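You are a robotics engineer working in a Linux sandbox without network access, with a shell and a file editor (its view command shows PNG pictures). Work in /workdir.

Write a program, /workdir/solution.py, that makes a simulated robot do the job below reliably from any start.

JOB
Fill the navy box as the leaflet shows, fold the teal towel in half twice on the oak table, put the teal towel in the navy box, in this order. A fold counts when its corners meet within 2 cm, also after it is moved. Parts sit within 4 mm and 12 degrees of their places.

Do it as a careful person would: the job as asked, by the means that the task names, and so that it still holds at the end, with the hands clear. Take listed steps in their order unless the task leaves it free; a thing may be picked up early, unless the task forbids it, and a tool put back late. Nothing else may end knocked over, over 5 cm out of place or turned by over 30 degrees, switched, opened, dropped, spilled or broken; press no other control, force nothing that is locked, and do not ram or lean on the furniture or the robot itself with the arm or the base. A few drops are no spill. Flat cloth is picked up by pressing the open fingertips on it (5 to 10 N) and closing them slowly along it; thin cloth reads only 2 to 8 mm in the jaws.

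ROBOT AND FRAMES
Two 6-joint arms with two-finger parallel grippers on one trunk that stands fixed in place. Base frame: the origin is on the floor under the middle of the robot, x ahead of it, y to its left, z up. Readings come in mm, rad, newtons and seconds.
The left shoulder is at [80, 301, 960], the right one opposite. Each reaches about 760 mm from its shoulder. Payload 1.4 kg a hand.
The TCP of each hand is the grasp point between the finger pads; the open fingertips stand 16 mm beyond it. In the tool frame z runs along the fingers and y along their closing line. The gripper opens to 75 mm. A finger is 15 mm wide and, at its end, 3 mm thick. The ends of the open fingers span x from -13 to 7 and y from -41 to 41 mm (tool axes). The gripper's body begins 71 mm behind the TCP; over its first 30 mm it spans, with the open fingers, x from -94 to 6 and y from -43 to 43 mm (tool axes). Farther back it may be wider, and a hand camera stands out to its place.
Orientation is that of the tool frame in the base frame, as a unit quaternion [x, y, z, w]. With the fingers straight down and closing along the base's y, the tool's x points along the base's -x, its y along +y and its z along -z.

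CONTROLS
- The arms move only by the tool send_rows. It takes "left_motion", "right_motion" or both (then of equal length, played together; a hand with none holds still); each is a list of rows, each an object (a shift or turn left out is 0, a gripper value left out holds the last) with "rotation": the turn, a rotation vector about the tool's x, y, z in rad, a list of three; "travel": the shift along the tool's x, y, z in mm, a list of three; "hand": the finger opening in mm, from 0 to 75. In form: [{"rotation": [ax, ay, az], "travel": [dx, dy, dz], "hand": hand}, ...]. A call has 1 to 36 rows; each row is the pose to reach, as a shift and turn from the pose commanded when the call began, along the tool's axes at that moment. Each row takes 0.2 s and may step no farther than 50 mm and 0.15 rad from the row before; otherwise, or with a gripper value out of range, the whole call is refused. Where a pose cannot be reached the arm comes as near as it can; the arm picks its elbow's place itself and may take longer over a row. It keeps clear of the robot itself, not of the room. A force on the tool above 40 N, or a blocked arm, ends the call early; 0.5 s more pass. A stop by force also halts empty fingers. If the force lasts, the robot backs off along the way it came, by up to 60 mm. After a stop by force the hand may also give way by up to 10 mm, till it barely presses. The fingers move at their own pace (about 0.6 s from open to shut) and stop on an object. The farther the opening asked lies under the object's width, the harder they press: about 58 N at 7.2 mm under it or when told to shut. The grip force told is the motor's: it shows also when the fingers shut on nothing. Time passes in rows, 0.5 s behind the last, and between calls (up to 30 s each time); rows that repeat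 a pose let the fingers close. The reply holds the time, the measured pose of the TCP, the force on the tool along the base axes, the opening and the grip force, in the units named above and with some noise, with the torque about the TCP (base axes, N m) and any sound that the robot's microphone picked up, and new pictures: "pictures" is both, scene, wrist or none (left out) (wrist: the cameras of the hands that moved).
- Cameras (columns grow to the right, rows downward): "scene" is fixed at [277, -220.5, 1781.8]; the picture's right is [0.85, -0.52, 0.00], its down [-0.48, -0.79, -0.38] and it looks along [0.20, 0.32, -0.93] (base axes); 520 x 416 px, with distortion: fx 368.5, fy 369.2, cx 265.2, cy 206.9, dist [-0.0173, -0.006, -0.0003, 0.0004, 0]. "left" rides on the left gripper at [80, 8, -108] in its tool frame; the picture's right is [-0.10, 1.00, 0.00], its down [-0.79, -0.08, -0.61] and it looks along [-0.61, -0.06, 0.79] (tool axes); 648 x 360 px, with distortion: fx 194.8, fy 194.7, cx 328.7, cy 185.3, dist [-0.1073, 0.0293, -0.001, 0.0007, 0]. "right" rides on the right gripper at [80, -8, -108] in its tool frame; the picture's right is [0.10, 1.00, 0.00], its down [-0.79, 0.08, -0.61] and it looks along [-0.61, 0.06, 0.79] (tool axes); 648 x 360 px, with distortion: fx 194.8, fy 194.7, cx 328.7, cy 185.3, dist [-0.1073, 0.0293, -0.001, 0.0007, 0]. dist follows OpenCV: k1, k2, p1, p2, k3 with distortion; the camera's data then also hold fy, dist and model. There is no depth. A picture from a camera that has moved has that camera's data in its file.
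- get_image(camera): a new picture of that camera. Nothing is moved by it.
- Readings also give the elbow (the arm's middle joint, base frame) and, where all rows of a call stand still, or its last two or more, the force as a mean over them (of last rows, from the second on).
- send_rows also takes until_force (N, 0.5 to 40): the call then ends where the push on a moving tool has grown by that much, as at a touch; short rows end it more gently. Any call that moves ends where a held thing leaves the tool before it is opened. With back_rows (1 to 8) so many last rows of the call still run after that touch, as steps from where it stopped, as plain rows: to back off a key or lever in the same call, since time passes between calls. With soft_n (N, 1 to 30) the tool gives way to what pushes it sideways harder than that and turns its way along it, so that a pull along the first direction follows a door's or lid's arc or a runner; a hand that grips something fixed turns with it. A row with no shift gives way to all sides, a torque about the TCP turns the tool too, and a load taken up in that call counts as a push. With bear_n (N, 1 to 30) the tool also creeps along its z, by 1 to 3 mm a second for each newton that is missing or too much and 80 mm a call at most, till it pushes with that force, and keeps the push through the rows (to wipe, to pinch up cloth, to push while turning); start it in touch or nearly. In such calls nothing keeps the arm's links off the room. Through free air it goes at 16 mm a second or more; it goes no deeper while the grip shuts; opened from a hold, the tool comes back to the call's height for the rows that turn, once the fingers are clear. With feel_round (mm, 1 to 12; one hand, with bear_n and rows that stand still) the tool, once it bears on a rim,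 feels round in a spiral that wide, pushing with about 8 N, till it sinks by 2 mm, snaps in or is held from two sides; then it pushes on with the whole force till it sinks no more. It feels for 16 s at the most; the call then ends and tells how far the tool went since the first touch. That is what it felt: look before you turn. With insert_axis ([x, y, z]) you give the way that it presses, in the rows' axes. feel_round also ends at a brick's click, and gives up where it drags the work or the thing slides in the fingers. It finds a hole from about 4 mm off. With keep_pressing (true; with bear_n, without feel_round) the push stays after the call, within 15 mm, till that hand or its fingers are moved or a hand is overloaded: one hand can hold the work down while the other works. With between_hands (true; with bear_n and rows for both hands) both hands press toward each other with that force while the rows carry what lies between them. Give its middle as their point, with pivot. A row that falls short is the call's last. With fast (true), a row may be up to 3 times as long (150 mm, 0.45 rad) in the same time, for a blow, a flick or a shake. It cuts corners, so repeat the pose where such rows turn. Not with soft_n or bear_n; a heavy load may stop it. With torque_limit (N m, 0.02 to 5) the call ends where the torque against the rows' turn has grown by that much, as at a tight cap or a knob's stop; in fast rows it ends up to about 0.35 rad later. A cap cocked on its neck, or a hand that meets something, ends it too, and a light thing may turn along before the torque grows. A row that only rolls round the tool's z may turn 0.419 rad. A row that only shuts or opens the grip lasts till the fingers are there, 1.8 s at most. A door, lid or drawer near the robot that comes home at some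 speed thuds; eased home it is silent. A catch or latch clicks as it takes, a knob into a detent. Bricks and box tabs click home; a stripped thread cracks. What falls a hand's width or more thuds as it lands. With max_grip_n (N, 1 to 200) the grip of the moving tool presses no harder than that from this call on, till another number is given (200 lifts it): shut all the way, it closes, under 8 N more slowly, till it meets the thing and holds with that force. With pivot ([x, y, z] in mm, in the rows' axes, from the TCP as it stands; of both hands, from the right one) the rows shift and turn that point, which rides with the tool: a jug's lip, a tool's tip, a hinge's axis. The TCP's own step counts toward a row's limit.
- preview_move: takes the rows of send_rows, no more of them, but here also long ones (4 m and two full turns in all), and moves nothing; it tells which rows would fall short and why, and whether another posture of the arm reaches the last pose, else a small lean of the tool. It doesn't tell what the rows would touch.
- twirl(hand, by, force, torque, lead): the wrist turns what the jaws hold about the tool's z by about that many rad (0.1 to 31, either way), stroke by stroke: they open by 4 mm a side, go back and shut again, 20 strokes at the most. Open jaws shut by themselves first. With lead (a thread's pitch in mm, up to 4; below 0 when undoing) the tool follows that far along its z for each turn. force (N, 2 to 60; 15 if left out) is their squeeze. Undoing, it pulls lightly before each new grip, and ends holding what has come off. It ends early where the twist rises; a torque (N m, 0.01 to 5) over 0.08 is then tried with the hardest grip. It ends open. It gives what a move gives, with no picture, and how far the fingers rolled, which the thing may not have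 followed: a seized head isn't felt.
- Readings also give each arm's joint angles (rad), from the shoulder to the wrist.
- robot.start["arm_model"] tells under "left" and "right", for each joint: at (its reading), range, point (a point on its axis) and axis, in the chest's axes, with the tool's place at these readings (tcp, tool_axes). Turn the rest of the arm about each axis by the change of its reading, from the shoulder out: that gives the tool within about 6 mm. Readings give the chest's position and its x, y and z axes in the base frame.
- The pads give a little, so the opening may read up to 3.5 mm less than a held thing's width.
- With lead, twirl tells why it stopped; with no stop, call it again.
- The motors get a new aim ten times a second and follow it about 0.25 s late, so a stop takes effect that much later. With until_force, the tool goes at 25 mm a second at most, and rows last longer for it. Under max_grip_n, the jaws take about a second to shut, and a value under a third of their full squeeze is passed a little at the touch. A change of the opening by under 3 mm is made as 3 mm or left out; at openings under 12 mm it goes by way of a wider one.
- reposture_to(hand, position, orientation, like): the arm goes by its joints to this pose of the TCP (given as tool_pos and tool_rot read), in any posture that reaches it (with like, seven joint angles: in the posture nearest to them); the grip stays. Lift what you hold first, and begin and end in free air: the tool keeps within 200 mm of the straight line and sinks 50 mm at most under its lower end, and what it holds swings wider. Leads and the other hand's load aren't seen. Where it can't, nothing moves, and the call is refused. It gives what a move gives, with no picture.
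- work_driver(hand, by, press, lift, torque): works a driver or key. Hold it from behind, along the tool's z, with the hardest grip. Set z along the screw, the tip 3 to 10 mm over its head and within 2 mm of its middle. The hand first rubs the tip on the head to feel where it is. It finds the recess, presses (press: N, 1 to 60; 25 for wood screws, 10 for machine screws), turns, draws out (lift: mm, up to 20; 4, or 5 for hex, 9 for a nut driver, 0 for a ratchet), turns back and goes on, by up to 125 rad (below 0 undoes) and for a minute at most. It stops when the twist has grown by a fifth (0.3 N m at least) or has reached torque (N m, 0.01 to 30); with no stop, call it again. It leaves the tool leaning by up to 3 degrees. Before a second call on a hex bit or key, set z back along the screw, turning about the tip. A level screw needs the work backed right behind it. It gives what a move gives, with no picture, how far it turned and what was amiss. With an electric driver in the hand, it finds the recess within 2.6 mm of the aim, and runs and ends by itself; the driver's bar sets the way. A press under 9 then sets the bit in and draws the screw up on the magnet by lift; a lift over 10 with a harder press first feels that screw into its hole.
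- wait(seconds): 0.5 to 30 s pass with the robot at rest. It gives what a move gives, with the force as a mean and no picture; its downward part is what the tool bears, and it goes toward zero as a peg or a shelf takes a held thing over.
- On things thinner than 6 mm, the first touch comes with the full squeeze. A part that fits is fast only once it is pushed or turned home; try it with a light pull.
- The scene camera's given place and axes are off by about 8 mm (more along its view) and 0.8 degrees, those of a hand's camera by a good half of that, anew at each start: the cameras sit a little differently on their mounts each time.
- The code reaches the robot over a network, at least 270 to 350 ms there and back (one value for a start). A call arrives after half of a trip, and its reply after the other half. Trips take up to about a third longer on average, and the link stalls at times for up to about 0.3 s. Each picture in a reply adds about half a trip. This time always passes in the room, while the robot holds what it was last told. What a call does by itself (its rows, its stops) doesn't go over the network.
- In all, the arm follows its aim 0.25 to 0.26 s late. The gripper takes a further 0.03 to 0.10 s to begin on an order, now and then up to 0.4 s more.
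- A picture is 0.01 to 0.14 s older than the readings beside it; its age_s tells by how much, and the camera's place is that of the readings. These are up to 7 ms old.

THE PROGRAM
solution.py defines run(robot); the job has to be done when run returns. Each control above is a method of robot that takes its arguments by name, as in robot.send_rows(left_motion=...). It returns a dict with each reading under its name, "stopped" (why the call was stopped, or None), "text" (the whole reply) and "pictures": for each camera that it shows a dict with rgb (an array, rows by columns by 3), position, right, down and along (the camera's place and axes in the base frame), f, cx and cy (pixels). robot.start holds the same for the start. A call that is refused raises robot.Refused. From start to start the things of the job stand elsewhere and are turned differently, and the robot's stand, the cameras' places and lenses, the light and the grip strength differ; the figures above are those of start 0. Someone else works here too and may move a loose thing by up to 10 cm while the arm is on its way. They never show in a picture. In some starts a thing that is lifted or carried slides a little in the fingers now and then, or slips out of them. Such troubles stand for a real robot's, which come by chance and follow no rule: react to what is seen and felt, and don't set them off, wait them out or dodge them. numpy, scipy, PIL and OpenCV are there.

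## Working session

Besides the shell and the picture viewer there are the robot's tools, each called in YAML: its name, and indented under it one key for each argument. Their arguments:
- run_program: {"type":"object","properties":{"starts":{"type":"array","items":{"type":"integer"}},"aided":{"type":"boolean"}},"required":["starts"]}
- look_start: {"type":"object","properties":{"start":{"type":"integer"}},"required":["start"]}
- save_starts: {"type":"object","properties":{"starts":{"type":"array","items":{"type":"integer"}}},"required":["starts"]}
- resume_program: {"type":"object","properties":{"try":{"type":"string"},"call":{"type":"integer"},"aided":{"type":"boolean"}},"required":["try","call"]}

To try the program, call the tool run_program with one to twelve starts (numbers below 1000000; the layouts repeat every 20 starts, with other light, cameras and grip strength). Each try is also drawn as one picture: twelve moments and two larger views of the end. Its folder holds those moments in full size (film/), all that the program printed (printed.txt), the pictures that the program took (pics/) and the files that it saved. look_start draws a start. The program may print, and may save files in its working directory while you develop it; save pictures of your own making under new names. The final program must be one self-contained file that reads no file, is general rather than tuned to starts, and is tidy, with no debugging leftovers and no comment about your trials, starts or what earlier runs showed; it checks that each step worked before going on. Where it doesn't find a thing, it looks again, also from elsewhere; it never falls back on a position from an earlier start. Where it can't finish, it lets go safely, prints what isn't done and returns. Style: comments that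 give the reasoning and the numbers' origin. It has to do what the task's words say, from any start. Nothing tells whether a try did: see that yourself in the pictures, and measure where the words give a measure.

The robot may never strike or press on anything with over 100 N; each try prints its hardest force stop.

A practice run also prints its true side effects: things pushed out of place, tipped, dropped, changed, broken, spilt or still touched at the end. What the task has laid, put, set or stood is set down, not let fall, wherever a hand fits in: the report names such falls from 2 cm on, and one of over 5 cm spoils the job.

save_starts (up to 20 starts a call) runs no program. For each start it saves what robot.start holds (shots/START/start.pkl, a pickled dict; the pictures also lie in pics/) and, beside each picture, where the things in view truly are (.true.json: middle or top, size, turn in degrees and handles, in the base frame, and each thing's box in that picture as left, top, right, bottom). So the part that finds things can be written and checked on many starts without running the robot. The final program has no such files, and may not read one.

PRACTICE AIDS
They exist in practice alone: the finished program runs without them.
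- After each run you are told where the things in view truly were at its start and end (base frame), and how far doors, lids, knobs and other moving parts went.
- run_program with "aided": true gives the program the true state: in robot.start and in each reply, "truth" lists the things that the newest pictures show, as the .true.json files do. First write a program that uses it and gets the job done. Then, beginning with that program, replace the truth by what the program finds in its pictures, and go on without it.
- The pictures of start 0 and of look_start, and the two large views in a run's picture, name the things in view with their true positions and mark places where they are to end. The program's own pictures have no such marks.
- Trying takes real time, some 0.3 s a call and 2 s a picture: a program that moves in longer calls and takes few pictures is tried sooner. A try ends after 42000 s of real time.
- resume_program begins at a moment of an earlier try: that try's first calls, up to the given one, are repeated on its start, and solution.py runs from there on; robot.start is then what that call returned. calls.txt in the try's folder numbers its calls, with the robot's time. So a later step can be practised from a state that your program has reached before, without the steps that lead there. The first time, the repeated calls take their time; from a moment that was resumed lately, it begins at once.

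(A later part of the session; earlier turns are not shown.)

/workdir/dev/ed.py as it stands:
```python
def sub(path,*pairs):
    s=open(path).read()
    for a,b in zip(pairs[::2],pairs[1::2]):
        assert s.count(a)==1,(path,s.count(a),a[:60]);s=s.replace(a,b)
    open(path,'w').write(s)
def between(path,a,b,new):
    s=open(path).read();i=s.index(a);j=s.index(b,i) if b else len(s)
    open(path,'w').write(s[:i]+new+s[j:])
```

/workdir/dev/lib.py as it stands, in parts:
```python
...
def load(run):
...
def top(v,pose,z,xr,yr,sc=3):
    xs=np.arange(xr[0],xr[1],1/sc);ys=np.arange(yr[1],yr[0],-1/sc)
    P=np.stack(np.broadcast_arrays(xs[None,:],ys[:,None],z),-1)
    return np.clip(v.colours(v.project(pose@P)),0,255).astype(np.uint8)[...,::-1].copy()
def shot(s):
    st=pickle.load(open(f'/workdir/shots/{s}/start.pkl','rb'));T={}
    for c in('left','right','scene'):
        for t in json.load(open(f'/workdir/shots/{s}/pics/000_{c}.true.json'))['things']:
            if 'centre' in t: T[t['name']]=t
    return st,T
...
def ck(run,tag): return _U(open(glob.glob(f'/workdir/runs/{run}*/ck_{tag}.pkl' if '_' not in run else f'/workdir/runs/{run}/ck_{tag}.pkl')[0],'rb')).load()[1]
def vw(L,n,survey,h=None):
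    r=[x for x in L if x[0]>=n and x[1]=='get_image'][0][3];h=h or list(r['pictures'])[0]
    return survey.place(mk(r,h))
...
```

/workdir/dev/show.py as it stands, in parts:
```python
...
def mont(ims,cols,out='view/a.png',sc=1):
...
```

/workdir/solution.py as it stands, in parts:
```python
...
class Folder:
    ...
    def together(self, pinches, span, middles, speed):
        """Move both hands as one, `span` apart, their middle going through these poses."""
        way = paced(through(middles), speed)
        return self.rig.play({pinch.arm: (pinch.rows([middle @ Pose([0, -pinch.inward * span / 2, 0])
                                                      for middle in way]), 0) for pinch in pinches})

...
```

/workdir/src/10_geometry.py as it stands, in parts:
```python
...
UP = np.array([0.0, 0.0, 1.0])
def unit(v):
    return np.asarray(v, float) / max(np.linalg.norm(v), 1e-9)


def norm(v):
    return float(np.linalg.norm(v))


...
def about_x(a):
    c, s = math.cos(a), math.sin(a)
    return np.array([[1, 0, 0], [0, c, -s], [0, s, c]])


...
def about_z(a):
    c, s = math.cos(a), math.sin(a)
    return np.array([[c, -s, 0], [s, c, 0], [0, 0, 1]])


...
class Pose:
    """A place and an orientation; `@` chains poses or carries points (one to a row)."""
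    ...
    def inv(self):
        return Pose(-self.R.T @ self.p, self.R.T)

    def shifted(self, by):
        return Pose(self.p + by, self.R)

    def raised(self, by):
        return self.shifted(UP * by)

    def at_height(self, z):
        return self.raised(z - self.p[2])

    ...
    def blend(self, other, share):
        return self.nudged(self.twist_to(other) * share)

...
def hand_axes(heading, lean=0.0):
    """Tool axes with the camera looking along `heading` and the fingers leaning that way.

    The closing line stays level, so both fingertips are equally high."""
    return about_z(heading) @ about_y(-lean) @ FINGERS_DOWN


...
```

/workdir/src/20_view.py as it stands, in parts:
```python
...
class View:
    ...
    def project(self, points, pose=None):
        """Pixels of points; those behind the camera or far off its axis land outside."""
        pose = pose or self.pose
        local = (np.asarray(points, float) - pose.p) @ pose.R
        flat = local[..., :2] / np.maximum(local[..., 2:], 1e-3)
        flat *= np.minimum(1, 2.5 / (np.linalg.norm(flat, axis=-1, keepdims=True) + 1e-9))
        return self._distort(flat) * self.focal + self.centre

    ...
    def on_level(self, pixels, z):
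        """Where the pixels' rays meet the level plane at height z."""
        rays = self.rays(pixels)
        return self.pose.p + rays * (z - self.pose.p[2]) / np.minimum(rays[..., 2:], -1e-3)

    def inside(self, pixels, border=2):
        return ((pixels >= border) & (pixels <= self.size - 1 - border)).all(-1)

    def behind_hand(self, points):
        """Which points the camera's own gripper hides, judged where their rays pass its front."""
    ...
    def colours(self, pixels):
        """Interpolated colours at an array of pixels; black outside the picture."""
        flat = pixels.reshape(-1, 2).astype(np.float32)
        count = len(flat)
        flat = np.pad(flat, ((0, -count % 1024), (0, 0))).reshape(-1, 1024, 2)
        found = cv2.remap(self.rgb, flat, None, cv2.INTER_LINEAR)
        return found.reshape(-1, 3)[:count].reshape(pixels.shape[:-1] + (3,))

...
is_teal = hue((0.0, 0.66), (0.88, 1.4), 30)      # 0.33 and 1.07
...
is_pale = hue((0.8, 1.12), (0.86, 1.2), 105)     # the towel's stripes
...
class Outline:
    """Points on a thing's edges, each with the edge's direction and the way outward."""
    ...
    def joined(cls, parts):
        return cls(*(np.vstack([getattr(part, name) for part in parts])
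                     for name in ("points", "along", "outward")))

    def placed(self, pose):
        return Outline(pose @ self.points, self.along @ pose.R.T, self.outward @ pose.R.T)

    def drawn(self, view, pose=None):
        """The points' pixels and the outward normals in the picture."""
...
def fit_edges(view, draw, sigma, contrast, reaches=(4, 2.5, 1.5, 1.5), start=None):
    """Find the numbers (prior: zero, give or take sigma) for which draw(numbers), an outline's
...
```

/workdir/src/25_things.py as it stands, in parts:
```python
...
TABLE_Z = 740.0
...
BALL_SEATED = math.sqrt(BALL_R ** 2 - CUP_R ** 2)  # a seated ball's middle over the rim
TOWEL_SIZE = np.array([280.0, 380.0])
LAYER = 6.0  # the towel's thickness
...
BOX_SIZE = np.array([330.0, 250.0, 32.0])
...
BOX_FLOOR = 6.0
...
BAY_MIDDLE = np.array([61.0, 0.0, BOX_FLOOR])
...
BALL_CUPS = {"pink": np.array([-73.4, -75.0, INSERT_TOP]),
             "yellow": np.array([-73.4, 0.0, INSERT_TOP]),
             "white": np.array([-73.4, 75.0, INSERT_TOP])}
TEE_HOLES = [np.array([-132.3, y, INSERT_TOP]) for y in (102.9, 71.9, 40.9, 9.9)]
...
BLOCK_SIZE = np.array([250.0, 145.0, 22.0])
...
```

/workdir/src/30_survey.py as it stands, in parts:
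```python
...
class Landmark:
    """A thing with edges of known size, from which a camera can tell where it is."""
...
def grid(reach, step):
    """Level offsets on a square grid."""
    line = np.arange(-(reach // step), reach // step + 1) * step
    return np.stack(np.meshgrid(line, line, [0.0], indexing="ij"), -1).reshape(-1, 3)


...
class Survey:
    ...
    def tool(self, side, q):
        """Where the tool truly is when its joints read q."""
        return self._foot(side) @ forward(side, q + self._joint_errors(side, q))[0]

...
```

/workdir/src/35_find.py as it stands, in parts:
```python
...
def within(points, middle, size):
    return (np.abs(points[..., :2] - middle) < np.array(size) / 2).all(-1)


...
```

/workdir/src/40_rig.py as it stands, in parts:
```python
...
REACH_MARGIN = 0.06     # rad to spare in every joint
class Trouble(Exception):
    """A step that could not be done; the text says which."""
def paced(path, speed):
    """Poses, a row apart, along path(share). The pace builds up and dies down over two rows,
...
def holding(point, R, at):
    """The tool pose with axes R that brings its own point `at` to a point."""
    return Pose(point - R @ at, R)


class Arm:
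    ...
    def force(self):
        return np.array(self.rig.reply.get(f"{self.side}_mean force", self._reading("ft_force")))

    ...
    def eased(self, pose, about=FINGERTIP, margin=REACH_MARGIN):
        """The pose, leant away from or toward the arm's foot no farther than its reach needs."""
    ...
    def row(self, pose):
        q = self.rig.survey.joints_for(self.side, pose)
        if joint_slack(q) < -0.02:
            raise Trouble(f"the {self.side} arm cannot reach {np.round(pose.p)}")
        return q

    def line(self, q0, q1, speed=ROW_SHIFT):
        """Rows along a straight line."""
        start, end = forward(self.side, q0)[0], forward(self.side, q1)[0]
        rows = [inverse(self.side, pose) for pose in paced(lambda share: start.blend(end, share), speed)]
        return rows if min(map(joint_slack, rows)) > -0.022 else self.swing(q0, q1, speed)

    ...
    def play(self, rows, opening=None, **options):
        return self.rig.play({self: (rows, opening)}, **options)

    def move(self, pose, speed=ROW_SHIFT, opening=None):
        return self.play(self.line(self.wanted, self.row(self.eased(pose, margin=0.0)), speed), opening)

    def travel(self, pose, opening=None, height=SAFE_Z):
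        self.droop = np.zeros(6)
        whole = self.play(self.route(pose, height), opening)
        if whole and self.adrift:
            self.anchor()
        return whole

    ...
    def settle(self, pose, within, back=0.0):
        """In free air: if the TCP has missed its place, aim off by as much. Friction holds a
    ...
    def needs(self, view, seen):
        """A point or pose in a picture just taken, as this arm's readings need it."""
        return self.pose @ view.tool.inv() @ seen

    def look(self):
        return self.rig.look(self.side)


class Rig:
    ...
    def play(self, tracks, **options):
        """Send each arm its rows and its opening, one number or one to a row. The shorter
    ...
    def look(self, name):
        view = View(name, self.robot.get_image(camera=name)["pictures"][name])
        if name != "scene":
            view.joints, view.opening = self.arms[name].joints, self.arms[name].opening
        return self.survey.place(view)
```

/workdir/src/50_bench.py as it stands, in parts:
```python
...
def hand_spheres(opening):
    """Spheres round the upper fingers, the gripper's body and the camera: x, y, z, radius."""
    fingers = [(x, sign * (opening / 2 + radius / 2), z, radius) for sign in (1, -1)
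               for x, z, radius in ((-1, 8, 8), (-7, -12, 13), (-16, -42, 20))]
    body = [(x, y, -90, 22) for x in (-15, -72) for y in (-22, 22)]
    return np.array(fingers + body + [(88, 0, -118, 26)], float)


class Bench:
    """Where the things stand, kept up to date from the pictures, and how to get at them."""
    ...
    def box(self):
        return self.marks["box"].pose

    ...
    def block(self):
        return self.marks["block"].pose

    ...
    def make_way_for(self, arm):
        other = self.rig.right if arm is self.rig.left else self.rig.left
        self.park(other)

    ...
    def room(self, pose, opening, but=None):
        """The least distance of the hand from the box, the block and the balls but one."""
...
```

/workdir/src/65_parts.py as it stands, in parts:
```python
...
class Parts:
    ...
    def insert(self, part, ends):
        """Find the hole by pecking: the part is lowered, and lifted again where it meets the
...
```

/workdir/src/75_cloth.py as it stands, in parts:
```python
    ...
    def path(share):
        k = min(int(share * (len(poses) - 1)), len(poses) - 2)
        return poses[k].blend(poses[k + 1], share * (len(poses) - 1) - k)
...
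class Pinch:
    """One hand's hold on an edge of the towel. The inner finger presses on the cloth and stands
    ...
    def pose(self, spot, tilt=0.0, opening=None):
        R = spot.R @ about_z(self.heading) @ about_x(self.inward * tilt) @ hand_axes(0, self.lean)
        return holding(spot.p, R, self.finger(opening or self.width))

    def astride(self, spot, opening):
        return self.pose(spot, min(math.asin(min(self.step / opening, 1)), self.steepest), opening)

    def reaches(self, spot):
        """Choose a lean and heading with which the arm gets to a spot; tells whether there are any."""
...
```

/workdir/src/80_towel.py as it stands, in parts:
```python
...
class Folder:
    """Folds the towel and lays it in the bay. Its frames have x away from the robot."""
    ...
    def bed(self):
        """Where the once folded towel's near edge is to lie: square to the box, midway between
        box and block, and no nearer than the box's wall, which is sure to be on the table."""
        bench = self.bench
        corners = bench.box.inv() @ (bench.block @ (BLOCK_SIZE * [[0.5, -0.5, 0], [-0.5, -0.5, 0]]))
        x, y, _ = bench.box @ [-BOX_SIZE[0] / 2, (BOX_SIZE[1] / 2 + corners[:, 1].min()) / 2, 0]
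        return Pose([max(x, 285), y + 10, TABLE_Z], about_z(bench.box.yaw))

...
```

View /workdir/view/a.png

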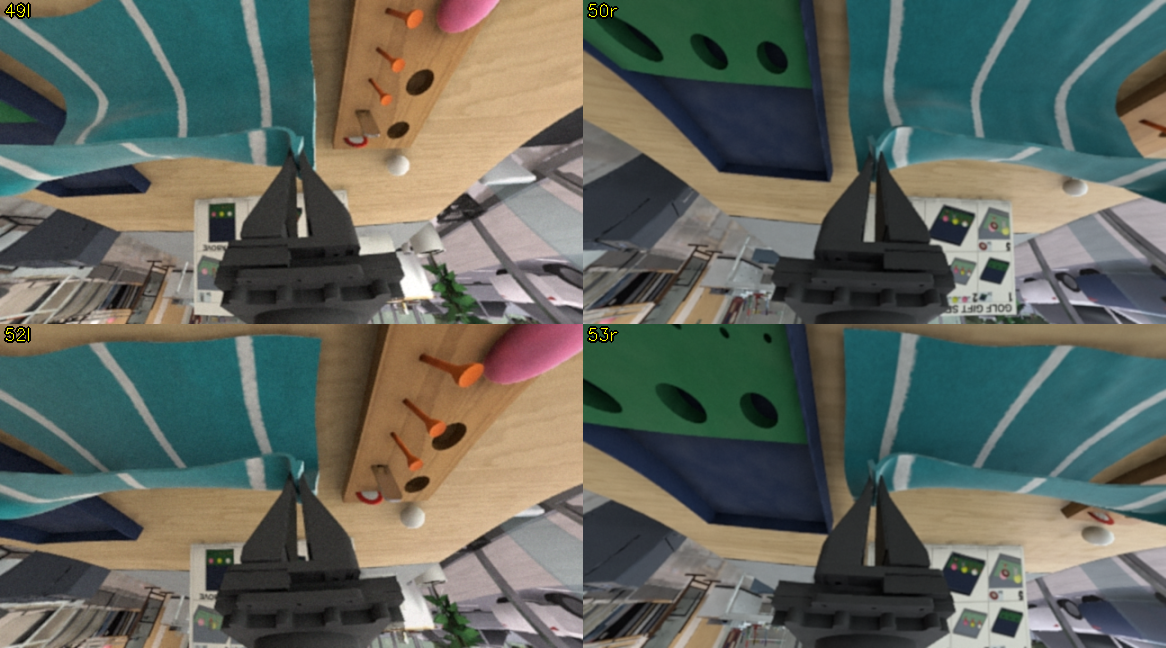

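```bash
cd /workdir && cat dev/t_plan.py | head -30; python3 - <<'E'
import sys;sys.path.insert(0,'dev')
from lib import *
st,T=shot(0);print(list(T));print(T['teal towel']);print([v for k,v in T.items() if 'leaf' in k])
for s in range(20):
    st,T=shot(s);b=np.array(T['navy box']['centre']);k=T['wooden stock block'];t=T['teal towel'];l=[v for n,v in T.items() if 'leaf' in n][0]
    print(s,'box',b[:2].round(),'blk',np.round(k['centre'][:2]),'tow',np.round(t['centre'][:2]),t.get('turn'),'leaf',np.round(l['centre'][:2]),l.get('turn'),np.round(l['size']))
E
```

```text
from lib import *
import time,types
for s in [int(a) for a in sys.argv[1:]] or range(20):
    st,T=shot(s);T.update({k:v for k,v in shot(s+20)[1].items() if k not in T})
    B=Bench(types.SimpleNamespace(start=st));P=lambda t:Pose([*t['centre'][:2],740],about_z(math.radians(t['yaw']+90)))
    C=np.array(T['teal towel']['own_corners']);m=C.mean(0);d=sum((c-m)*np.sign((c-m)[1]) for c in C)
    B.towel=Pose([*m[:2],740],about_z(math.atan2(-d[0],d[1])));B.marks={'box':Landmark(box_edges,P(T['navy box'])),'block':Landmark(block_edges,P(T['wooden stock block']))}
    B.balls={c:np.array(T[c+' gift ball']['centre']) for c in BALL_CUPS};B.filler,B.fetcher=B.rig.right,B.rig.left
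    c=Carrier(B);t0=time.time();need=c.needed();S=B.block
    if need:
        try: S=c.station()
        except Trouble as e: print(s,e);continue
    t=time.time()-t0;sw=c.sweeps_a_ball(B.block,S);g=c.grasp(B.block,S)[0];B.marks['block']=Landmark(block_edges,S)
    print(s,need,(B.towel.inv()@S.p)[:2].round(),round(math.degrees(S.yaw)),'sweep',sw,'g',round(g,1),[round(float(p.axes(B.filler,S,B.box)[0]),1) for p in PARTS],[round(float(Balls(B).axes(B.fetcher,k,B.balls[k])[0]),1) for k in BALL_CUPS],[round(float(Balls(B).axes(B.filler,k,B.box@BALL_CUPS[k]+UP*11.5)[0]),1) for k in BALL_CUPS],f'{t:.1f}s')
['white gift ball', 'yellow gift ball', 'pink gift ball', 'orange golf tee', 'silver pitch repairer', 'red ball marker', 'teal towel', 'wooden stock block', 'navy box']
{'name': 'teal towel', 'centre': [502.0, 53.0, 743.0], 'corners': [[357.0, -129.0, 743.0], [635.0, -141.0, 743.0], [638.0, 240.0, 745.0], [360.0, 252.0, 743.0]], 'top_z': 746.0, 'own_corners': [[360.0, 252.0, 743.0], [357.0, -129.0, 743.0], [635.0, -141.0, 743.0], [638.0, 240.0, 745.0]], 'lies_open': 1.0, 'box': [211, 163, 360, 311]}
[]Traceback (most recent call last):
  File "<stdin>", line 5, in <module>
IndexError: list index out of range
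```

```bash
cd /workdir && sed -n 1,203p src/30_survey.py | grep -n "def \|^class " ; grep -n "def grid" -A8 src/*.py
```

```text
5:class Landmark:
11:    def __init__(self, edges, pose, sigma=ON_TABLE):
15:    def spot(self, view, reach=0.0, loose=1.0, balls=()):
37:def grid(reach, step):
43:def best_shift(view, outline, contrast, reach, rise):
62:class Survey:
77:    def __init__(self):
83:    def _sag(q):
90:    def _joint_errors(self, side, q):
95:    def _foot(self, side):
100:    def tool(self, side, q):
104:    def joints_for(self, side, pose):
109:    def camera_on_tool(self, view):
116:    def place(self, view):
125:    def _slopes(self, view):
138:    def _solve(self):
167:    def learn(self, view, mark, seen, sharp):
178:    def count(self, name):
182:    def sight_fingers(self, view):
201:    def shift_camera(self, side, by):
src/30_survey.py:37:def grid(reach, step):
src/30_survey.py-38-    """Level offsets on a square grid."""
src/30_survey.py-39-    line = np.arange(-(reach // step), reach // step + 1) * step
src/30_survey.py-40-    return np.stack(np.meshgrid(line, line, [0.0], indexing="ij"), -1).reshape(-1, 3)
src/30_survey.py-41-
src/30_survey.py-42-
src/30_survey.py-43-def best_shift(view, outline, contrast, reach, rise):
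src/30_survey.py-44-    """The shift and level turn (a pose) that lays an outline best on the picture's edges."""
src/30_survey.py-45-    middle = outline.points.mean(0)
```

```bash
cd /workdir && cat > dev/ideal.py <<'E'
from lib import *
import types
def ideal(s):
    st,T=shot(s);T.update({k:v for k,v in shot(s+20)[1].items() if k not in T})
    B=Bench(types.SimpleNamespace(start=st));P=lambda t:Pose([*t['centre'][:2],740],about_z(math.radians(t['yaw']+90)))
    C=np.array(T['teal towel']['own_corners']);m=C.mean(0);d=sum((c-m)*np.sign((c-m)[1]) for c in C)
    B.towel=Pose([*m[:2],740],about_z(math.atan2(-d[0],d[1])));B.marks={'box':Landmark(box_edges,P(T['navy box'])),'block':Landmark(block_edges,P(T['wooden stock block']))}
    B.balls={c:B.box@BALL_CUPS[c]+UP*BALL_SEATED for c in BALL_CUPS};B.filler,B.fetcher=B.rig.right,B.rig.left
    return B,C
E
cat > dev/t_towel.py <<'E'
from ideal import *
say=print
def R(p,spot):
    return f'{p.lean:+.2f}/{p.heading:+.1f}' if p.reaches(spot) else '   --    '
for s in [int(a) for a in sys.argv[1:]] or range(20):
    B,C=ideal(s);f=Folder(B);bed=f.bed();o=[]
    for p in (Pinch(B.rig.left,-1,1),Pinch(B.rig.right,1,1)):
        c=C[0 if p.inward<0 else 1];o.append(R(p,Pose(c+B.towel.R@[12,p.inward*36,0],B.towel.R).at_height(744)))
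    for d in (0,100):
        foot=bed@Pose([d,-10,0]);o.append('|')
        for arm in (B.rig.left,B.rig.right):
            p=Pinch(arm,-1,2)
            o+= [R(p,(foot@Pose([60,y,0])).at_height(747)) for y in (150,-150)]
            if '--' not in o[-1]+o[-2]: break
        o.append('c'+R(Pinch(B.rig.right,1,4),(foot@Pose([60,-148,0])).at_height(753)))
    o.append('box'+R(Pinch(B.rig.right,1,4),(B.box@Pose([51,-53,0])).at_height(755)))
    print(s,B.box.p[:2].astype(int),C[0,:2].astype(int),bed.p[:2].astype(int),*o)
E
python3 dev/t_towel.py
```

```text
0 [ 550 -285] [360 252] [385  78] +0.20/+0.0 +0.20/+0.0 | +0.20/+0.0 +0.40/+0.0 c+0.20/+0.0 | +0.20/+0.0 +0.65/-0.2 c+0.30/+0.0 box+0.40/+0.0
1 [ 500 -235] [379 335] [335 134] +0.20/+0.0 +0.20/+0.0 | +0.20/+0.0 +0.20/+0.0 c+0.20/+0.0 | +0.20/+0.0 +0.35/+0.0 c+0.25/+0.0 box+0.20/+0.0
2 [ 400 -285] [245 292] [285  69] -0.20/+0.0 -0.30/+0.0 | +0.20/+0.0 +0.20/+0.0 c+0.20/+0.0 | +0.20/+0.0 +0.40/+0.0 c+0.20/+0.0 box+0.20/+0.0
3 [ 500 -285] [322 271] [335  76] +0.20/+0.0 +0.20/+0.0 | +0.20/+0.0 +0.20/+0.0 c+0.20/+0.0 | +0.20/+0.0 +0.55/+0.0 c+0.20/+0.0 box+0.20/+0.0
4 [ 400 -235] [207 303] [285 117] -0.45/+0.0 -0.30/+0.0 | +0.20/+0.0 +0.20/+0.0 c+0.20/+0.0 | +0.20/+0.0 +0.25/+0.0 c+0.20/+0.0 box+0.20/+0.0
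5 [ 500 -335] [384 207] [335  34] +0.20/+0.0 +0.20/+0.0 | +0.20/+0.0 +0.40/+0.0 c+0.20/+0.0 | +0.20/+0.0 +0.65/-0.2 c+0.20/+0.0 box+0.30/+0.0
6 [ 500 -335] [382 212] [335  34] +0.20/+0.0 +0.20/+0.0 | +0.20/+0.0 +0.40/+0.0 c+0.20/+0.0 | +0.20/+0.0 +0.65/-0.2 c+0.20/+0.0 box+0.30/+0.0
7 [ 450 -685] [ 302 -132] [ 285 -323]    --     +0.15/+0.0 | +0.50/-0.2    --     +0.20/+0.0 +0.20/+0.0 c+0.20/+0.0 |    --        --     +0.20/+0.0 +0.20/+0.0 c+0.20/+0.0 box   --    
8 [ 450 -285] [352 279] [285  83] +0.20/+0.0 +0.20/+0.0 | +0.20/+0.0 +0.20/+0.0 c+0.20/+0.0 | +0.20/+0.0 +0.35/+0.0 c+0.20/+0.0 box+0.20/+0.0
9 [ 450 -235] [248 315] [285 122] -0.15/+0.0 +0.10/+0.0 | +0.20/+0.0 +0.20/+0.0 c+0.20/+0.0 | +0.20/+0.0 +0.20/+0.0 c+0.20/+0.0 box+0.20/+0.0
10 [ 500 -335] [421 240] [335  28] +0.20/+0.0 +0.20/+0.0 | +0.20/+0.0 +0.45/+0.0 c+0.20/+0.0 | +0.20/+0.0 +0.65/-0.4 c+0.20/+0.0 box+0.30/+0.0
11 [ 450 -285] [308 251] [285  84] +0.20/+0.0 +0.20/+0.0 | +0.20/+0.0 +0.20/+0.0 c+0.20/+0.0 | +0.20/+0.0 +0.35/+0.0 c+0.20/+0.0 box+0.20/+0.0
12 [ 450 -235] [326 296] [285 119] +0.20/+0.0 +0.20/+0.0 | +0.20/+0.0 +0.20/+0.0 c+0.20/+0.0 | +0.20/+0.0 +0.25/+0.0 c+0.20/+0.0 box+0.20/+0.0
13 [ 500 -285] [404 256] [335  75] +0.20/+0.0 +0.20/+0.0 | +0.20/+0.0 +0.20/+0.0 c+0.20/+0.0 | +0.20/+0.0 +0.55/+0.0 c+0.20/+0.0 box+0.20/+0.0
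14 [ 450 -285] [360 267] [285  84] +0.20/+0.0 +0.20/+0.0 | +0.20/+0.0 +0.20/+0.0 c+0.20/+0.0 | +0.20/+0.0 +0.35/+0.0 c+0.20/+0.0 box+0.20/+0.0
15 [ 400 -235] [287 339] [285 134] +0.20/+0.0 +0.20/+0.0 | +0.20/+0.0 +0.20/+0.0 c+0.20/+0.0 | +0.20/+0.0 +0.20/+0.0 c+0.20/+0.0 box+0.20/+0.0
16 [ 450 -285] [328 252] [285  84] +0.20/+0.0 +0.20/+0.0 | +0.20/+0.0 +0.20/+0.0 c+0.20/+0.0 | +0.20/+0.0 +0.35/+0.0 c+0.20/+0.0 box+0.20/+0.0
17 [ 550 -285] [437 267] [385  68] +0.20/+0.0 +0.20/+0.0 | +0.20/+0.0 +0.40/+0.0 c+0.20/+0.0 | +0.20/+0.0 +0.65/-0.4 c+0.30/+0.0 box+0.40/+0.0
18 [ 500 -335] [301 200] [335  34] +0.20/+0.0 +0.20/+0.0 | +0.20/+0.0 +0.40/+0.0 c+0.20/+0.0 | +0.20/+0.0 +0.65/-0.2 c+0.20/+0.0 box+0.30/+0.0
19 [ 400 -235] [238 331] [285 128] -0.25/+0.0 -0.15/+0.0 | +0.20/+0.0 +0.20/+0.0 c+0.20/+0.0 | +0.20/+0.0 +0.20/+0.0 c+0.20/+0.0 box+0.20/+0.0
```

```bash
cd /workdir && cat > /tmp/a.py <<'E'
import sys;sys.path.insert(0,'/workdir/dev')
from ideal import *
B,C=ideal(7);print(C[:,:2].round(),B.towel.yaw,B.block.p,B.block.yaw)
p=Pinch(B.rig.left,-1,1)
for hem in (12,25,40):
  for h in (-.2,-.4,-.6,-.8,-1.0,-1.2):
    spot=Pose(C[0]+B.towel.R@[hem,-36*math.cos(h),0],B.towel.R).at_height(744);best=[]
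    for l in np.arange(0,.8,.05):
        p.lean,p.heading=l,h
        best.append((min(map(p.arm.slack,(p.astride(spot,40),p.astride(spot,6),p.pose(spot.raised(50))))),l,B.room(p.astride(spot,40).raised(4),40)))
    print(hem,h,np.round(max(best),2),end=' | ')
  print()
E
python3 /tmp/a.py
```

```text
[[ 302. -132.]
 [ 282. -512.]
 [ 559. -538.]
 [ 580. -158.]] -0.05389512494200317 [384. -30. 740.] 0.03490658503988659
12 -0.2 [0.01 0.25 6.38] | 12 -0.4 [0.03 0.25 6.38] | 12 -0.6 [0.05 0.25 6.38] | 12 -0.8 [0.07 0.25 6.38] | 12 -1.0 [0.1  0.25 6.38] | 12 -1.2 [0.16 0.3  6.61] | 
25 -0.2 [0.06 0.35 6.81] | 25 -0.4 [0.05 0.3  6.61] | 25 -0.6 [0.08 0.3  6.61] | 25 -0.8 [0.1  0.3  6.13] | 25 -1.0 [0.16 0.35 5.56] | 25 -1.2 [0.22 0.4  6.99] | 
40 -0.2 [0.08 0.45 7.15] | 40 -0.4 [0.12 0.4  6.99] | 40 -0.6 [ 0.14  0.4  -1.61] | 40 -0.8 [ 0.19  0.4  -5.48] | 40 -1.0 [0.23 0.45 1.55] | 40 -1.2 [0.32 0.5  7.27] | 
```

```bash
cd /workdir && cat > /tmp/a.py <<'E'
import sys;sys.path.insert(0,'/workdir/dev')
from ideal import *
B,C=ideal(3);p=Pinch(B.rig.right,1,4)
def tees(pose,op):
    S=hand_spheres(op);P=pose@S[:,:3];T=np.array([B.box@(h+UP*z) for h in TEE_HOLES for z in (20,35,50)]);b=np.array(list(B.balls.values()))
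    d=np.linalg.norm(P[:,None]-T,axis=-1)-S[:,3:]-6
    return int(d.min()),int(d.min(1).argmin()),int((np.linalg.norm(P[:,None]-b,axis=-1)-S[:,3:]-21).min())
for gap in (15,30):
 for d in (0,30,60,100):
  o=[]
  for lean in (-.1,.05,.2,.35):
    p.lean=lean;spot=Pose(B.box@[-165+d+60,125+gap+42,0]).at_height(753)
    o.append((tees(p.astride(spot,52),52),tees(p.astride(spot,6),6)))
  print(gap,d,*o)
for lean in (.2,.3,.4,.5,.6):
    p.lean=lean;print(lean,tees(p.pose((B.box@Pose([51,-53,0])).at_height(740+14+20),.26),40))
E
python3 /tmp/a.py; ls start0/pics; python3 - <<'E'
import cv2,numpy as np,glob
f=sorted(glob.glob('/workdir/runs/037_start4/film/*'));print(len(f),f[-4:])
E
```

```text
15 0 ((19, 5, -1), (23, 6, 21)) ((11, 5, 3), (9, 6, 26)) ((11, 5, 3), (4, 6, 28)) ((2, 5, 8), (-7, 6, 31))
15 30 ((43, 10, 0), (31, 10, 23)) ((40, 5, -2), (32, 10, 21)) ((37, 6, -1), (31, 6, 22)) ((23, 6, -2), (16, 6, 23))
15 60 ((41, 10, 18), (28, 10, 37)) ((30, 10, 12), (18, 10, 29)) ((22, 10, 13), (12, 10, 27)) ((22, 10, 7), (17, 10, 22))
15 100 ((55, 10, 52), (45, 10, 56)) ((35, 10, 45), (24, 10, 52)) ((22, 10, 46), (13, 10, 48)) ((8, 10, 38), (2, 10, 39))
30 0 ((24, 5, 12), (27, 6, 30)) ((15, 5, 15), (13, 6, 34)) ((16, 5, 15), (9, 6, 37)) ((8, 5, 19), (0, 6, 39))
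30 30 ((49, 10, 12), (34, 10, 31)) ((43, 5, 11), (36, 10, 30)) ((40, 6, 11), (34, 6, 30)) ((27, 6, 11), (20, 6, 32))
30 60 ((46, 10, 27), (31, 10, 44)) ((37, 10, 22), (24, 10, 37)) ((31, 10, 23), (21, 10, 35)) ((31, 10, 18), (27, 10, 31))
30 100 ((60, 10, 59), (47, 10, 62)) ((42, 10, 52), (29, 10, 59)) ((31, 10, 53), (21, 10, 57)) ((21, 10, 45), (15, 10, 46))
0.2 (108, 10, 61)
0.3 (95, 10, 49)
0.4 (83, 10, 37)
0.5 (72, 10, 25)
0.6 (62, 10, 13)
000_left.json
000_left.png
000_right.json
000_right.png
000_scene.json
000_scene.png
12 ['/workdir/runs/037_start4/film/08_130s.png', '/workdir/runs/037_start4/film/09_159s.png', '/workdir/runs/037_start4/film/10_180s.png', '/workdir/runs/037_start4/film/11_197s.png']
```

```bash
cd /workdir && cp -r src /tmp/src_037 && cat > src/75_cloth.py <<'E'


# ---------------------------------------------------------------- seeing and holding cloth

class Lost(Exception):
    """The towel is not where it was thought to be, or no longer in the fingers."""


def rim_of_cloth(inner, outer):
    """Green less 0.9 of red is zero on wood, lit or shaded, so shadows make no edge."""
    step = (inner - outer) @ [-0.9, 1.0, 0.0]
    return step * 2, is_teal(inner) & ~is_teal(outer) & ~is_pale(outer) & (step > 10)


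def cloth_corner(view, frame, corner, reach):
    """A corner of the towel's outline, or None. It is sought within reach of `corner`, which is
    given in a frame that has the towel round its origin."""
    signs = np.sign(corner[:2])
    # Roughly, it is where cloth fills a square and bare strips lie beyond two of its sides.
    offsets, at = (grid(size, 2.0).reshape(size + 1, -1, 3) for size in (reach + 40, 40))
    offsets = offsets * [*signs, 1]
    points = frame @ (corner + offsets)
    pixels = view.project(points)
    shown, teal = view.inside(pixels) & ~view.behind_hand(points), is_teal(view.colours(pixels))
    shares = np.array([cv2.filter2D(np.float32(layer & shown), -1, np.float32(area / area.sum()))[20:-20, 20:-20]
                       for layer, area in ((teal, within(at, -13, (26, 26))),
                                           (~teal, within(at, (5, -20), (10, 40))),
                                           (~teal, within(at, (-20, 9), (40, 18))))])
    score = shares.sum(0) * (shares.min(0) > 0.6)
    if score.max() < 2.3:
        return None
    rough = corner + offsets[20:-20, 20:-20].reshape(-1, 3)[score.argmax()]

    def draw(values):
        """The two edges up to 6 cm from the corner; values are its shift and their turns."""
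        tip = rough + [values[0], values[1], 0]
        edges = []
        for axis, angle in enumerate(values[2:]):
            along, out = (about_z(angle)[:, k] * signs[k] for k in (axis, 1 - axis))
            edges.append(Outline.line(tip - along * 6, tip - along * 60, 24, out))
        return Outline.joined(edges).placed(frame).drawn(view)

    fit = fit_edges(view, draw, [4, 4, 0.08, 0.08], rim_of_cloth, (8, 4, 2))
    return frame @ (rough + [fit.values[0], fit.values[1], 0])


def between(left, right):
    """The level pose midway between two points, with its y toward the left one."""
    return Pose((left + right) / 2, about_z(math.atan2(right[0] - left[0], left[1] - right[1])))


def through(poses):
    """A path through these poses."""
    def path(share):
        k = min(int(share * (len(poses) - 1)), len(poses) - 2)
        return poses[k].blend(poses[k + 1], share * (len(poses) - 1) - k)
    return path


class Pinch:
    """One hand's hold on a side edge of the towel. The inner finger presses on the cloth and
    stands still, so that the rest lies as it lay, while the outer one sweeps the edge up to it.
    The hand is placed by a spot: a level pose at the inner fingertip, facing away from the robot."""

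    # By the number of layers: the opening, how far in the inner finger stands, the push (N) and
    # the steepest tilt. The hand tilts so that the outer finger is on the table, below them all.
    WAYS = {1: (40.0, 36.0, 7.0, 0.07), 2: (48.0, 40.0, 9.0, 0.38), 4: (52.0, 42.0, 10.0, 0.52)}
    STIFFNESS = 0.7  # N for each mm that the aim lies beyond a touch

    def __init__(self, arm, inward, layers):
        self.arm, self.inward, self.layers = arm, inward, layers  # inward: 1 or -1, along the spot's y
        self.lean = self.heading = 0.0
        self.inset = None  # from the towel's near corner to the inner fingertip
        self.opening, self.bite, self.push, self.steepest = self.WAYS[layers]
        self.step = max(1.0, layers * LAYER / 2)  # a finger squeezes the layers to half their height
        self.level = TABLE_Z + max(4.0, self.step + 1)
        self.width = 2.0 * layers

    def finger(self, opening):
        """The inner fingertip's lowest corner, in the tool's frame."""
        return np.array([6.0 if self.lean > 0.05 else -4.0, self.inward * opening / 2, 16.0])

    @property
    def tip(self):
        return self.arm.pose @ self.finger(self.width)

    def pose(self, spot, tilt=0.0, opening=None):
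        R = spot.R @ about_z(self.heading) @ about_x(self.inward * tilt) @ hand_axes(0, self.lean)
        return holding(spot.p, R, self.finger(opening or self.width))

    def astride(self, spot, opening):
        return self.pose(spot, min(math.asin(min(self.step / opening, 1)), self.steepest), opening)

    def spot(self, corner):
        """Where the inner finger belongs, for the pose of the towel's corner."""
        return (corner @ Pose(self.inset)).at_height(self.level)

    def plan(self, corner, depths):
        """Choose how far behind the corner to pinch, with a lean and a heading that the arm can
        take there. Tells whether there are any."""
        ways = itertools.product(depths, np.arange(-0.6, 0.7, 0.05), (0.0, 0.2, -0.2, 0.4, -0.4, 0.6, -0.6))
        for depth, self.lean, self.heading in sorted(
                ways, key=lambda way: way[0] / 15 + abs(way[1] - 0.2) + 4 * abs(way[2])):
            self.inset = np.array([depth, self.inward * self.bite * math.cos(self.heading), 0])
            spot = self.spot(corner)
            poses = self.astride(spot, self.opening), self.astride(spot, 6)
            if min(map(self.arm.slack, poses)) > REACH_MARGIN:
                return True
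        return False

    def held(self):
        return 1.4 < self.arm.opening < self.width + 8

    def take(self, corner):
        """Come down beside the corner, press and close."""
        arm, spot = self.arm, self.spot(corner)
        start = self.astride(spot, self.opening)
        arm.move(start.raised(42), 20)
        arm.settle(start.raised(42), 1.5, 9)
        arm.move(start.raised(-3), 10)
        for _ in range(2):
            if arm.force[2] < self.push - 1.2:
                arm.droop[5] -= (self.push - arm.force[2]) / self.STIFFNESS
                arm.play([arm.wanted] * 2)
        self.inset = (corner.inv() @ (arm.pose @ self.finger(arm.opening))) * [1, 1, 0]
        # Fingers that have stopped high stand on something else, and must not close.
        if arm.pose.p[2] < start.p[2] + 9:
            droop = arm.droop
            # The robot stops if the cloth slips a little as it bunches up; then go on closing.
            for _ in range(3):
                openings = list(np.arange(arm.opening - 4, 3, -4)) + [0, 0]
                arm.droop = droop
                if arm.play([arm.row(self.astride(spot, max(opening, 6)).raised(-3)) for opening in openings],
                            openings, max_grip_n=200):
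                    break
        arm.droop = np.zeros(6)
        if not self.held():
            raise Lost

    def rows(self, spots):
        """Rows for spots that may be tilted about their x."""
        tilts = [math.asin(spot.R[2, 1]) for spot in spots]
        poses = [self.pose(spot @ Pose(R=about_x(-tilt)), tilt) for spot, tilt in zip(spots, tilts)]
        return [self.arm.row(self.arm.eased(pose, self.finger(self.width), 0.02)) for pose in poses]

    def release(self, by, side=1):
        """A track that opens the jaws by moving one finger alone: the outer, or the inner (-1)."""
        arm = self.arm
        start, widths = arm.rig.survey.tool(arm.side, arm.wanted), np.arange(1, 5) * by / 4
        away = unit(start.R[:, 1] * [1, 1, 0]) * -self.inward * side
        return [arm.row(arm.eased(start.shifted(away * width / 2), margin=0.0)) for width in widths], \
            list(widths + self.width)

    def rise(self):
        """A track that lifts the open fingers clear."""
        arm = self.arm
        return arm.line(arm.wanted, arm.row(arm.eased(arm.pose.raised(80))), 15), None
E
cat > src/80_towel.py <<'E'


# ---------------------------------------------------------------- folding the towel

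# The towel open, folded once and folded twice. Each fold takes up some cloth in its bend.
SHAPES = [TOWEL_SIZE, TOWEL_SIZE * [0.5, 1], TOWEL_SIZE * [0.5, 0.5]]


def tilted(spot, tilt):
    return spot @ Pose(R=about_x(tilt))


class Folder:
    """Folds the towel and lays it in the bay. Its frames have x away from the robot."""

    STRETCH = 12.0  # the hands pull this far apart, so that the hem between them hangs straight
    # Turning two layers over pushes the inner one 2 cm beyond the outer (pi times the thickness),
    # and carrying the stack draws its lowest layer back by 1 cm. So the first fold lays its upper
    # layer this far to the right, and the second stops this far short.
    SHEAR = 6.0
    SHORT = 12.0

    def __init__(self, bench):
        self.bench, self.rig = bench, bench.rig
        self.folds, self.frame = 0, bench.towel
        self.pinches = []

    def corner(self, pinch):
        """The near corner on a pinch's side, in the towel's frame."""
        return np.r_[SHAPES[self.folds] * [-0.5, -0.5 * pinch.inward], LAYER * 2 ** self.folds / 2]

    def hover(self, pinch, depths):
        corner = self.frame @ Pose(self.corner(pinch))
        if not pinch.plan(corner, depths):
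            raise Trouble("the towel lies out of reach")
        pose = pinch.astride(pinch.spot(corner), pinch.opening).raised(70)
        pinch.arm.travel(pinch.arm.eased(pose), pinch.opening)

    def sight(self, pinch):
        """The pose of the corner below a hovering hand, as that arm's readings need it."""
        view = pinch.arm.look()
        seen = cloth_corner(view, self.frame, self.corner(pinch), 30)
        if seen is None:
            raise Lost
        return Pose(pinch.arm.needs(view, seen), self.frame.R)

    def take(self, pinch, depths):
        self.hover(pinch, depths)
        corner = self.sight(pinch)
        if not pinch.plan(corner, depths):
            raise Trouble("the towel lies out of reach")
        self.pinches.append(pinch)
        pinch.take(corner)
        return corner

    def carry(self, poses, speed, offsets=None):
        """Move the pinches as one through these poses, each at its offset. After a stop that
        leaves the cloth in the fingers, they go on from where they are."""
        way, offsets = paced(through(poses), speed), offsets or [np.zeros(3)]
        tracks = {pinch.arm: pinch.rows([pose @ Pose(offset) for pose in way])
                  for pinch, offset in zip(self.pinches, offsets)}
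        for _ in range(3):
            whole = self.rig.play({arm: (rows, 0) for arm, rows in tracks.items()})
            if not all(pinch.held() for pinch in self.pinches):
                raise Lost
            if whole:
                return
            reached = sum(np.linalg.norm(np.array(rows) - arm.joints, axis=1) for arm, rows in tracks.items()).argmin()
            tracks = {arm: rows[reached:] for arm, rows in tracks.items()}

    def let_go(self, by, side=1):
        self.rig.play({pinch.arm: pinch.release(by, side) for pinch in self.pinches})
        self.rig.play({pinch.arm: pinch.rise() for pinch in self.pinches})
        self.pinches = []

    def bed(self):
        """Where the once folded towel's near edge is to lie: square to the box, between box and
        block, and no nearer than the box's wall, which is sure to be on the table."""
        bench = self.bench
        corners = bench.box.inv() @ (bench.block @ (BLOCK_SIZE * [[0.5, -0.5, 0], [-0.5, -0.5, 0]]))
        x, y, _ = bench.box @ [-BOX_SIZE[0] / 2, (BOX_SIZE[1] / 2 + corners[:, 1].min()) / 2, 0]
        return Pose([max(x, 285), y + 10, TABLE_Z], about_z(bench.box.yaw))

    def foot(self, guess, reach):
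        """The frame of the hanging towel's lower edge, as it lies on the table, or None.
        Each hand's camera sights the corner on its side."""
        frame, ends, shifts = (guess @ Pose([70, 0, 0])).at_height(TABLE_Z), [], []
        for pinch in self.pinches:
            view, corner = pinch.arm.look(), np.array([-70, -pinch.inward * TOWEL_SIZE[1] / 2, LAYER / 2])
            seen = cloth_corner(view, frame, corner, reach)
            if seen is not None:
                ends.append(pinch.arm.needs(view, seen))
                shifts.append((ends[-1] - frame @ corner) * [1, 1, 0])
        if len(ends) == 2:
            return between(*ends).at_height(guess.p[2])
        return guess.shifted(shifts[0]) if ends else None

    def first_fold(self):
        """Both hands lift the near edge till the towel hangs. They set the other edge down
        toward the robot, lay the lower half out ahead of it and bring their edge back on top."""
        pinches = [Pinch(self.rig.left, -1, 1), Pinch(self.rig.right, 1, 1)]
        for pinch in pinches:
            self.take(pinch, (12, 26, 40))
        ends = [pinch.tip - self.frame.R[:, 0] * pinch.inset[0] for pinch in pinches]
        start, bed = (frame.at_height(pinches[0].level) for frame in (between(*ends), self.bed()))

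        def way(frame, *points):
            return [frame @ Pose([x, 0, z]) for x, z in points]

        def carry(poses, speed, stretch=self.STRETCH):
            half = (norm(ends[0] - ends[1]) + stretch) / 2
            self.carry(poses, speed, [[pinch.inset[0], -pinch.inward * half, 0] for pinch in pinches])
            return poses[-1:]

        last = carry(way(start, (0, 0), (0, 30)), 15, 0.0)
        last = carry(last + way(start, (40, 120), (90, 200), (70, 262), (40, 285)) + way(bed, (-57, 285)), 28)
        self.rig.robot.wait(seconds=1.5)  # the swinging dies down
        last = carry(last + way(bed, (-57, 245), (-22, 222), (33, 195), (98, 145)), 14)
        # The cameras see little behind the hands, so the foot may only show on the way back.
        foot, reach = bed @ Pose([20, -10, 0]), 90
        for points in (((92, 125), (76, 115), (54, 98)), ((34, 76),), ()):
            seen = self.foot(foot, reach)
            if seen is not None:
                foot, reach = seen, 40
            if points:
                last = carry(last + way(foot, *points), 14)
        if reach > 40:
            raise Lost
        middle = (pinches[0].inset[1] + pinches[1].inset[1]) / 2
        carry(last + way(foot @ Pose([0, middle - self.SHEAR, 0]), (12, 50), (0, 18), (0, 12)), 8)
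        self.let_go(44)

    def second_fold(self):
        """One hand takes the strip's left end and turns it over onto the right end."""
        ends = [self.frame @ Pose([-70, y, 0]) for y in (190, -110)]
        pinch = next((pinch for pinch in (Pinch(arm, -1, 2) for arm in self.rig.arms.values())
                      if all(pinch.plan(end, (60,)) for end in ends)), Pinch(self.rig.left, -1, 2))
        arm = pinch.arm
        self.bench.make_way_for(arm)
        start = pinch.spot(self.take(pinch, (60,)))
        right = np.array([-70, -190, LAYER])

        def goal(corner):
            return (Pose(corner, start.R) @ Pose(pinch.inset * [1, -1, 1] + [0, self.SHORT, 0])).at_height(pinch.level)

        def arc(degrees, tilt):
            angle, radius = math.radians(degrees), norm(end.p - start.p) / 2
            return tilted(start.blend(end, (1 - math.cos(angle)) / 2).raised(0.9 * radius * math.sin(angle)), tilt)

        end = goal(self.frame @ right)
        way = [arc(0, pinch.steepest), arc(10, pinch.steepest), arc(30, 0.31), arc(55, 0.25), arc(75, 0.2),
               arc(95, 0.2), arc(115, 0.2), arc(130, 0.2)]
        self.carry(way, 14)
        view = arm.look()
        seen = cloth_corner(view, self.frame, right, 30)
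        if seen is not None:
            end = goal(arm.needs(view, seen))
        self.carry(way[-1:] + [arc(155, 0.2), tilted(end.raised(30), 0.2), tilted(end.raised(16), 0.2)], 10)
        self.let_go(32, -1)

    def lay_in_box(self):
        """The stack is pinched at its open end, which keeps its corners together. It is carried
        hanging, and laid down from the bay's left side to its right."""
        bench = self.bench
        pinch = Pinch(bench.filler, 1, 4)
        bench.make_way_for(pinch.arm)
        start = pinch.spot(self.take(pinch, (60,)))
        end = pinch.spot(bench.box @ Pose(BAY_MIDDLE + self.corner(pinch))).at_height(TABLE_Z + BOX_FLOOR + 8)

        def way(frame, *points):
            return [tilted(frame @ Pose([0, y, z]), tilt) for y, z, tilt in points]

        self.carry(way(start, (0, 0, 0.52), (3, 30, 0.44), (30, 110, 0.26), (50, 200, 0.17)), 14)
        self.carry(way(start, (50, 200, 0.17)) + way(end, (148, 200, 0.17)), 20)
        self.carry(way(end, (148, 200, 0.17), (138, 150, 0.17), (93, 115, 0.2), (25, 55, 0.26), (0, 22, 0.26)), 11)
        self.let_go(32)
E
python3 - <<'E'
import sys;sys.path.insert(0,'dev')
from lib import *
B=ck('037_start13','look');L=load('037_start13')
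f,_=ck('037_start13','f1held');S=f.rig.survey
guess=f.bed().at_height(744)@Pose([50,-10,0]);frame=(guess@Pose([70,0,0])).at_height(740)
for n,sg in((49,1),(50,-1),(52,1),(53,-1)):
    v=vw(L,n,S);c=cloth_corner(v,frame,np.array([-70,sg*190,3.]),90);print(n,None if c is None else guess.inv()@c)
E
```

```text
49 None
50 None
52 [-28.45 109.89  -1.  ]
53 [ -29.85 -128.49   -1.  ]
```

```bash
cd /workdir && python3 - <<'E'
import sys;sys.path.insert(0,'dev')
from lib import *
L=load('037_start13')
f,_=ck('037_start13','f1held');S=f.rig.survey
guess=f.bed().at_height(744)@Pose([50,-10,0]);frame=(guess@Pose([70,0,0])).at_height(740)
ims=[]
for n,sg in((52,1),(53,-1)):
    v=vw(L,n,S);m=is_teal(v.rgb);im=np.clip(v.rgb[...,::-1],0,255).astype(np.uint8);im[m]=(0,0,255);ims.append(im[:200])
    print(v.rgb[40,290:350:10] if sg>0 else v.rgb[40,300:400:15])
mont(ims,2)
E
```

```text
[[ 30.9   97.31 101.23]
 [ 33.76  94.98 100.17]
 [ 30.94  94.55  97.1 ]
 [ 31.7   94.42  96.79]
 [ 34.22  95.29  98.26]
 [ 34.2   97.04  99.79]]
[[ 28.6   88.16  94.69]
 [ 28.82  90.69  97.13]
 [ 28.    87.06  92.78]
 [ 24.96  82.79  88.9 ]
 [143.05 148.76 147.04]
 [ 26.31  85.89  91.86]
 [ 27.69  88.58  94.55]]
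```

View /workdir/view/a.png

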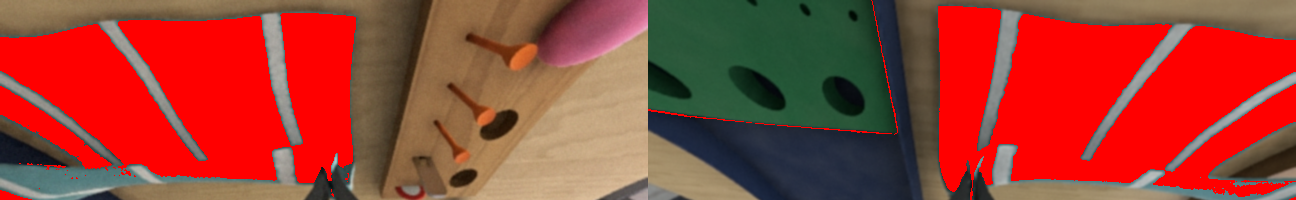

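```bash
cd /workdir && python3 - <<'E'
import sys;sys.path.insert(0,'dev')
from lib import *
L=load('037_start13')
f,_=ck('037_start13','f1held');S=f.rig.survey
guess=f.bed().at_height(744)@Pose([50,-10,0]);frame=(guess@Pose([70,0,0])).at_height(740)
for n,sg in((52,1),(53,-1)):
    v=vw(L,n,S);r=[x for x in L if x[0]==n][0][3]
    print(guess.inv()@v.on_level([[355,16] if sg>0 else [291,6]],743),guess.inv()@v.tool.p,guess.inv()@v.pose.p,v.told.p,v.pose.p,list(r['pictures'].values())[0].get('age_s'))
    P=guess@np.array([[x,sg*y,-1] for x in(-40,-30,-20,0) for y in (170,200)]);print(v.project(P).round().tolist(),v.behind_hand(P))
E
```

```text
[[-21.17 185.6   -1.  ]] [ 54.08 158.39 100.74] [-42.06 165.5  187.81] [350.5 236.3 939.3] [345.95 224.97 931.81] 0.038
[[333.0, -15.0], [376.0, -19.0], [334.0, 3.0], [375.0, -1.0], [335.0, 20.0], [374.0, 16.0], [336.0, 48.0], [372.0, 45.0]] [False False False False False False False False]
[[ -27.4  -191.38   -1.  ]] [  55.54 -156.51  101.91] [ -44.84 -163.81  187.05] [342.  -90.7 929.3] [ 341.55 -104.32  931.05] 0.021
[[321.0, -13.0], [278.0, -19.0], [320.0, 5.0], [279.0, 0.0], [319.0, 21.0], [280.0, 17.0], [317.0, 50.0], [281.0, 46.0]] [False False False False False False False False]
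```

```bash
cd /workdir && python3 - <<'E'
import sys;sys.path.insert(0,'dev')
from ed import *
sub('src/75_cloth.py','''    shown, teal = view.inside(pixels) & ~view.behind_hand(points), is_teal(view.colours(pixels))
''','''    shown, cloth = view.inside(pixels) & ~view.behind_hand(points), with_stripes(is_teal(view.colours(pixels)), 2.0)
''','((teal, within(at, -13','((cloth, within(at, -13','(~teal, within(at, (5, -20), (10, 40)))','(~cloth, within(at, (4, -20), (8, 40)))','(~teal, within(at, (-20, 9)','(~cloth, within(at, (-20, 9)',
'''def cloth_corner(''','''def with_stripes(teal, cell):
    """A map of teal cells, with the towel's white stripes (13 mm wide) filled in."""
    span = 2 * round(11 / cell) + 1
    return cv2.morphologyEx(np.uint8(teal), cv2.MORPH_CLOSE, np.ones((span, span), np.uint8)) > 0


def cloth_corner(''')
E
python3 - <<'E'
import sys;sys.path.insert(0,'dev')
from lib import *
L=load('037_start13')
f,_=ck('037_start13','f1held');S=f.rig.survey
guess=f.bed().at_height(744)@Pose([50,-10,0]);frame=(guess@Pose([70,0,0])).at_height(740)
for n,sg in((49,1),(50,-1),(52,1),(53,-1),(57,1),(58,-1)):
    v=vw(L,n,S);c=cloth_corner(v,frame,np.array([-70,sg*190,3.]),90);print(n,None if c is None else guess.inv()@c)
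E
cat runs/037_start4/out.txt | cut -c1-170
```

```text
49 None
50 None
52 [-21.79 186.39  -1.  ]
53 None
57 [-22.33 187.83  -1.  ]
58 [ -29.62 -192.83   -1.  ]
[34 69] checkpoint look
[36 75] corner [206.47 305.1  743.  ] [[212,310,743],[236,-69,743],[515,-62,743],[490,318,745]] top6
[40 84] take True 3.9 -0.4 [0.23 0.52 2.21] [-1.34  1.49  4.58]
[42 89] corner [231.16 -59.44 743.  ] [[208,278,744],[234,-63,743],[513,-59,743],[481,322,745]] top18
[46 98] take True 3.5 -0.3 [-0.48 -1.14  2.67] [-1.04 -2.66  4.61]
[51 110] foot [-25.82 196.46  -1.  ]
[52 110] foot [ -26.32 -179.19   -1.  ]
[52 110] true [[49,167,143],[52,-144,145],[-25,-182,3],[-21,199,3]] top162
[54 114] foot [  1.44 186.12  -1.  ]
[55 114] foot [   0.46 -187.07   -1.  ]
[55 114] true [[40,157,85],[46,-157,80],[1,-191,3],[6,191,3]] top98
[56 118] checkpoint f1held
[60 122] fold1 [24.88 -1.84  0.  ] -0.6 [[-1,180,8],[5,-184,9],[-1,-190,3],[5,191,3]] top20
[60 122] checkpoint f1
[63 130] left left [-68.83 187.59   6.  ]
[68 140] take True 8.6 0.2 [-0.72  2.61  7.58] [5.2  4.1  0.26]
[70 146] right [ -70.15 -187.82    6.  ] 8.6 [[-66,-59,118],[-66,-177,9],[-72,-182,3],[-28,-45,103]] top126
[70 146] checkpoint f2arc
[71 150] at [ 1.78 -3.82 20.21]
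[74 154] fold2 [[-5,-4,18],[4,10,8],[-2,7,3],[2,7,24]] top37
[74 154] checkpoint f2
[77 164] stack [-74.6  -94.48  12.  ] [[-5,-4,18],[4,10,8],[-2,7,3],[2,7,24]] top37
[83 176] take True 8.2 0.2 [-0.51 -1.33  4.16] [9.66 6.59 2.67]
[89 193] boxed [[8,-13,18],[15,3,13],[11,9,9],[10,0,30]] top43
[91 196] real 550
```

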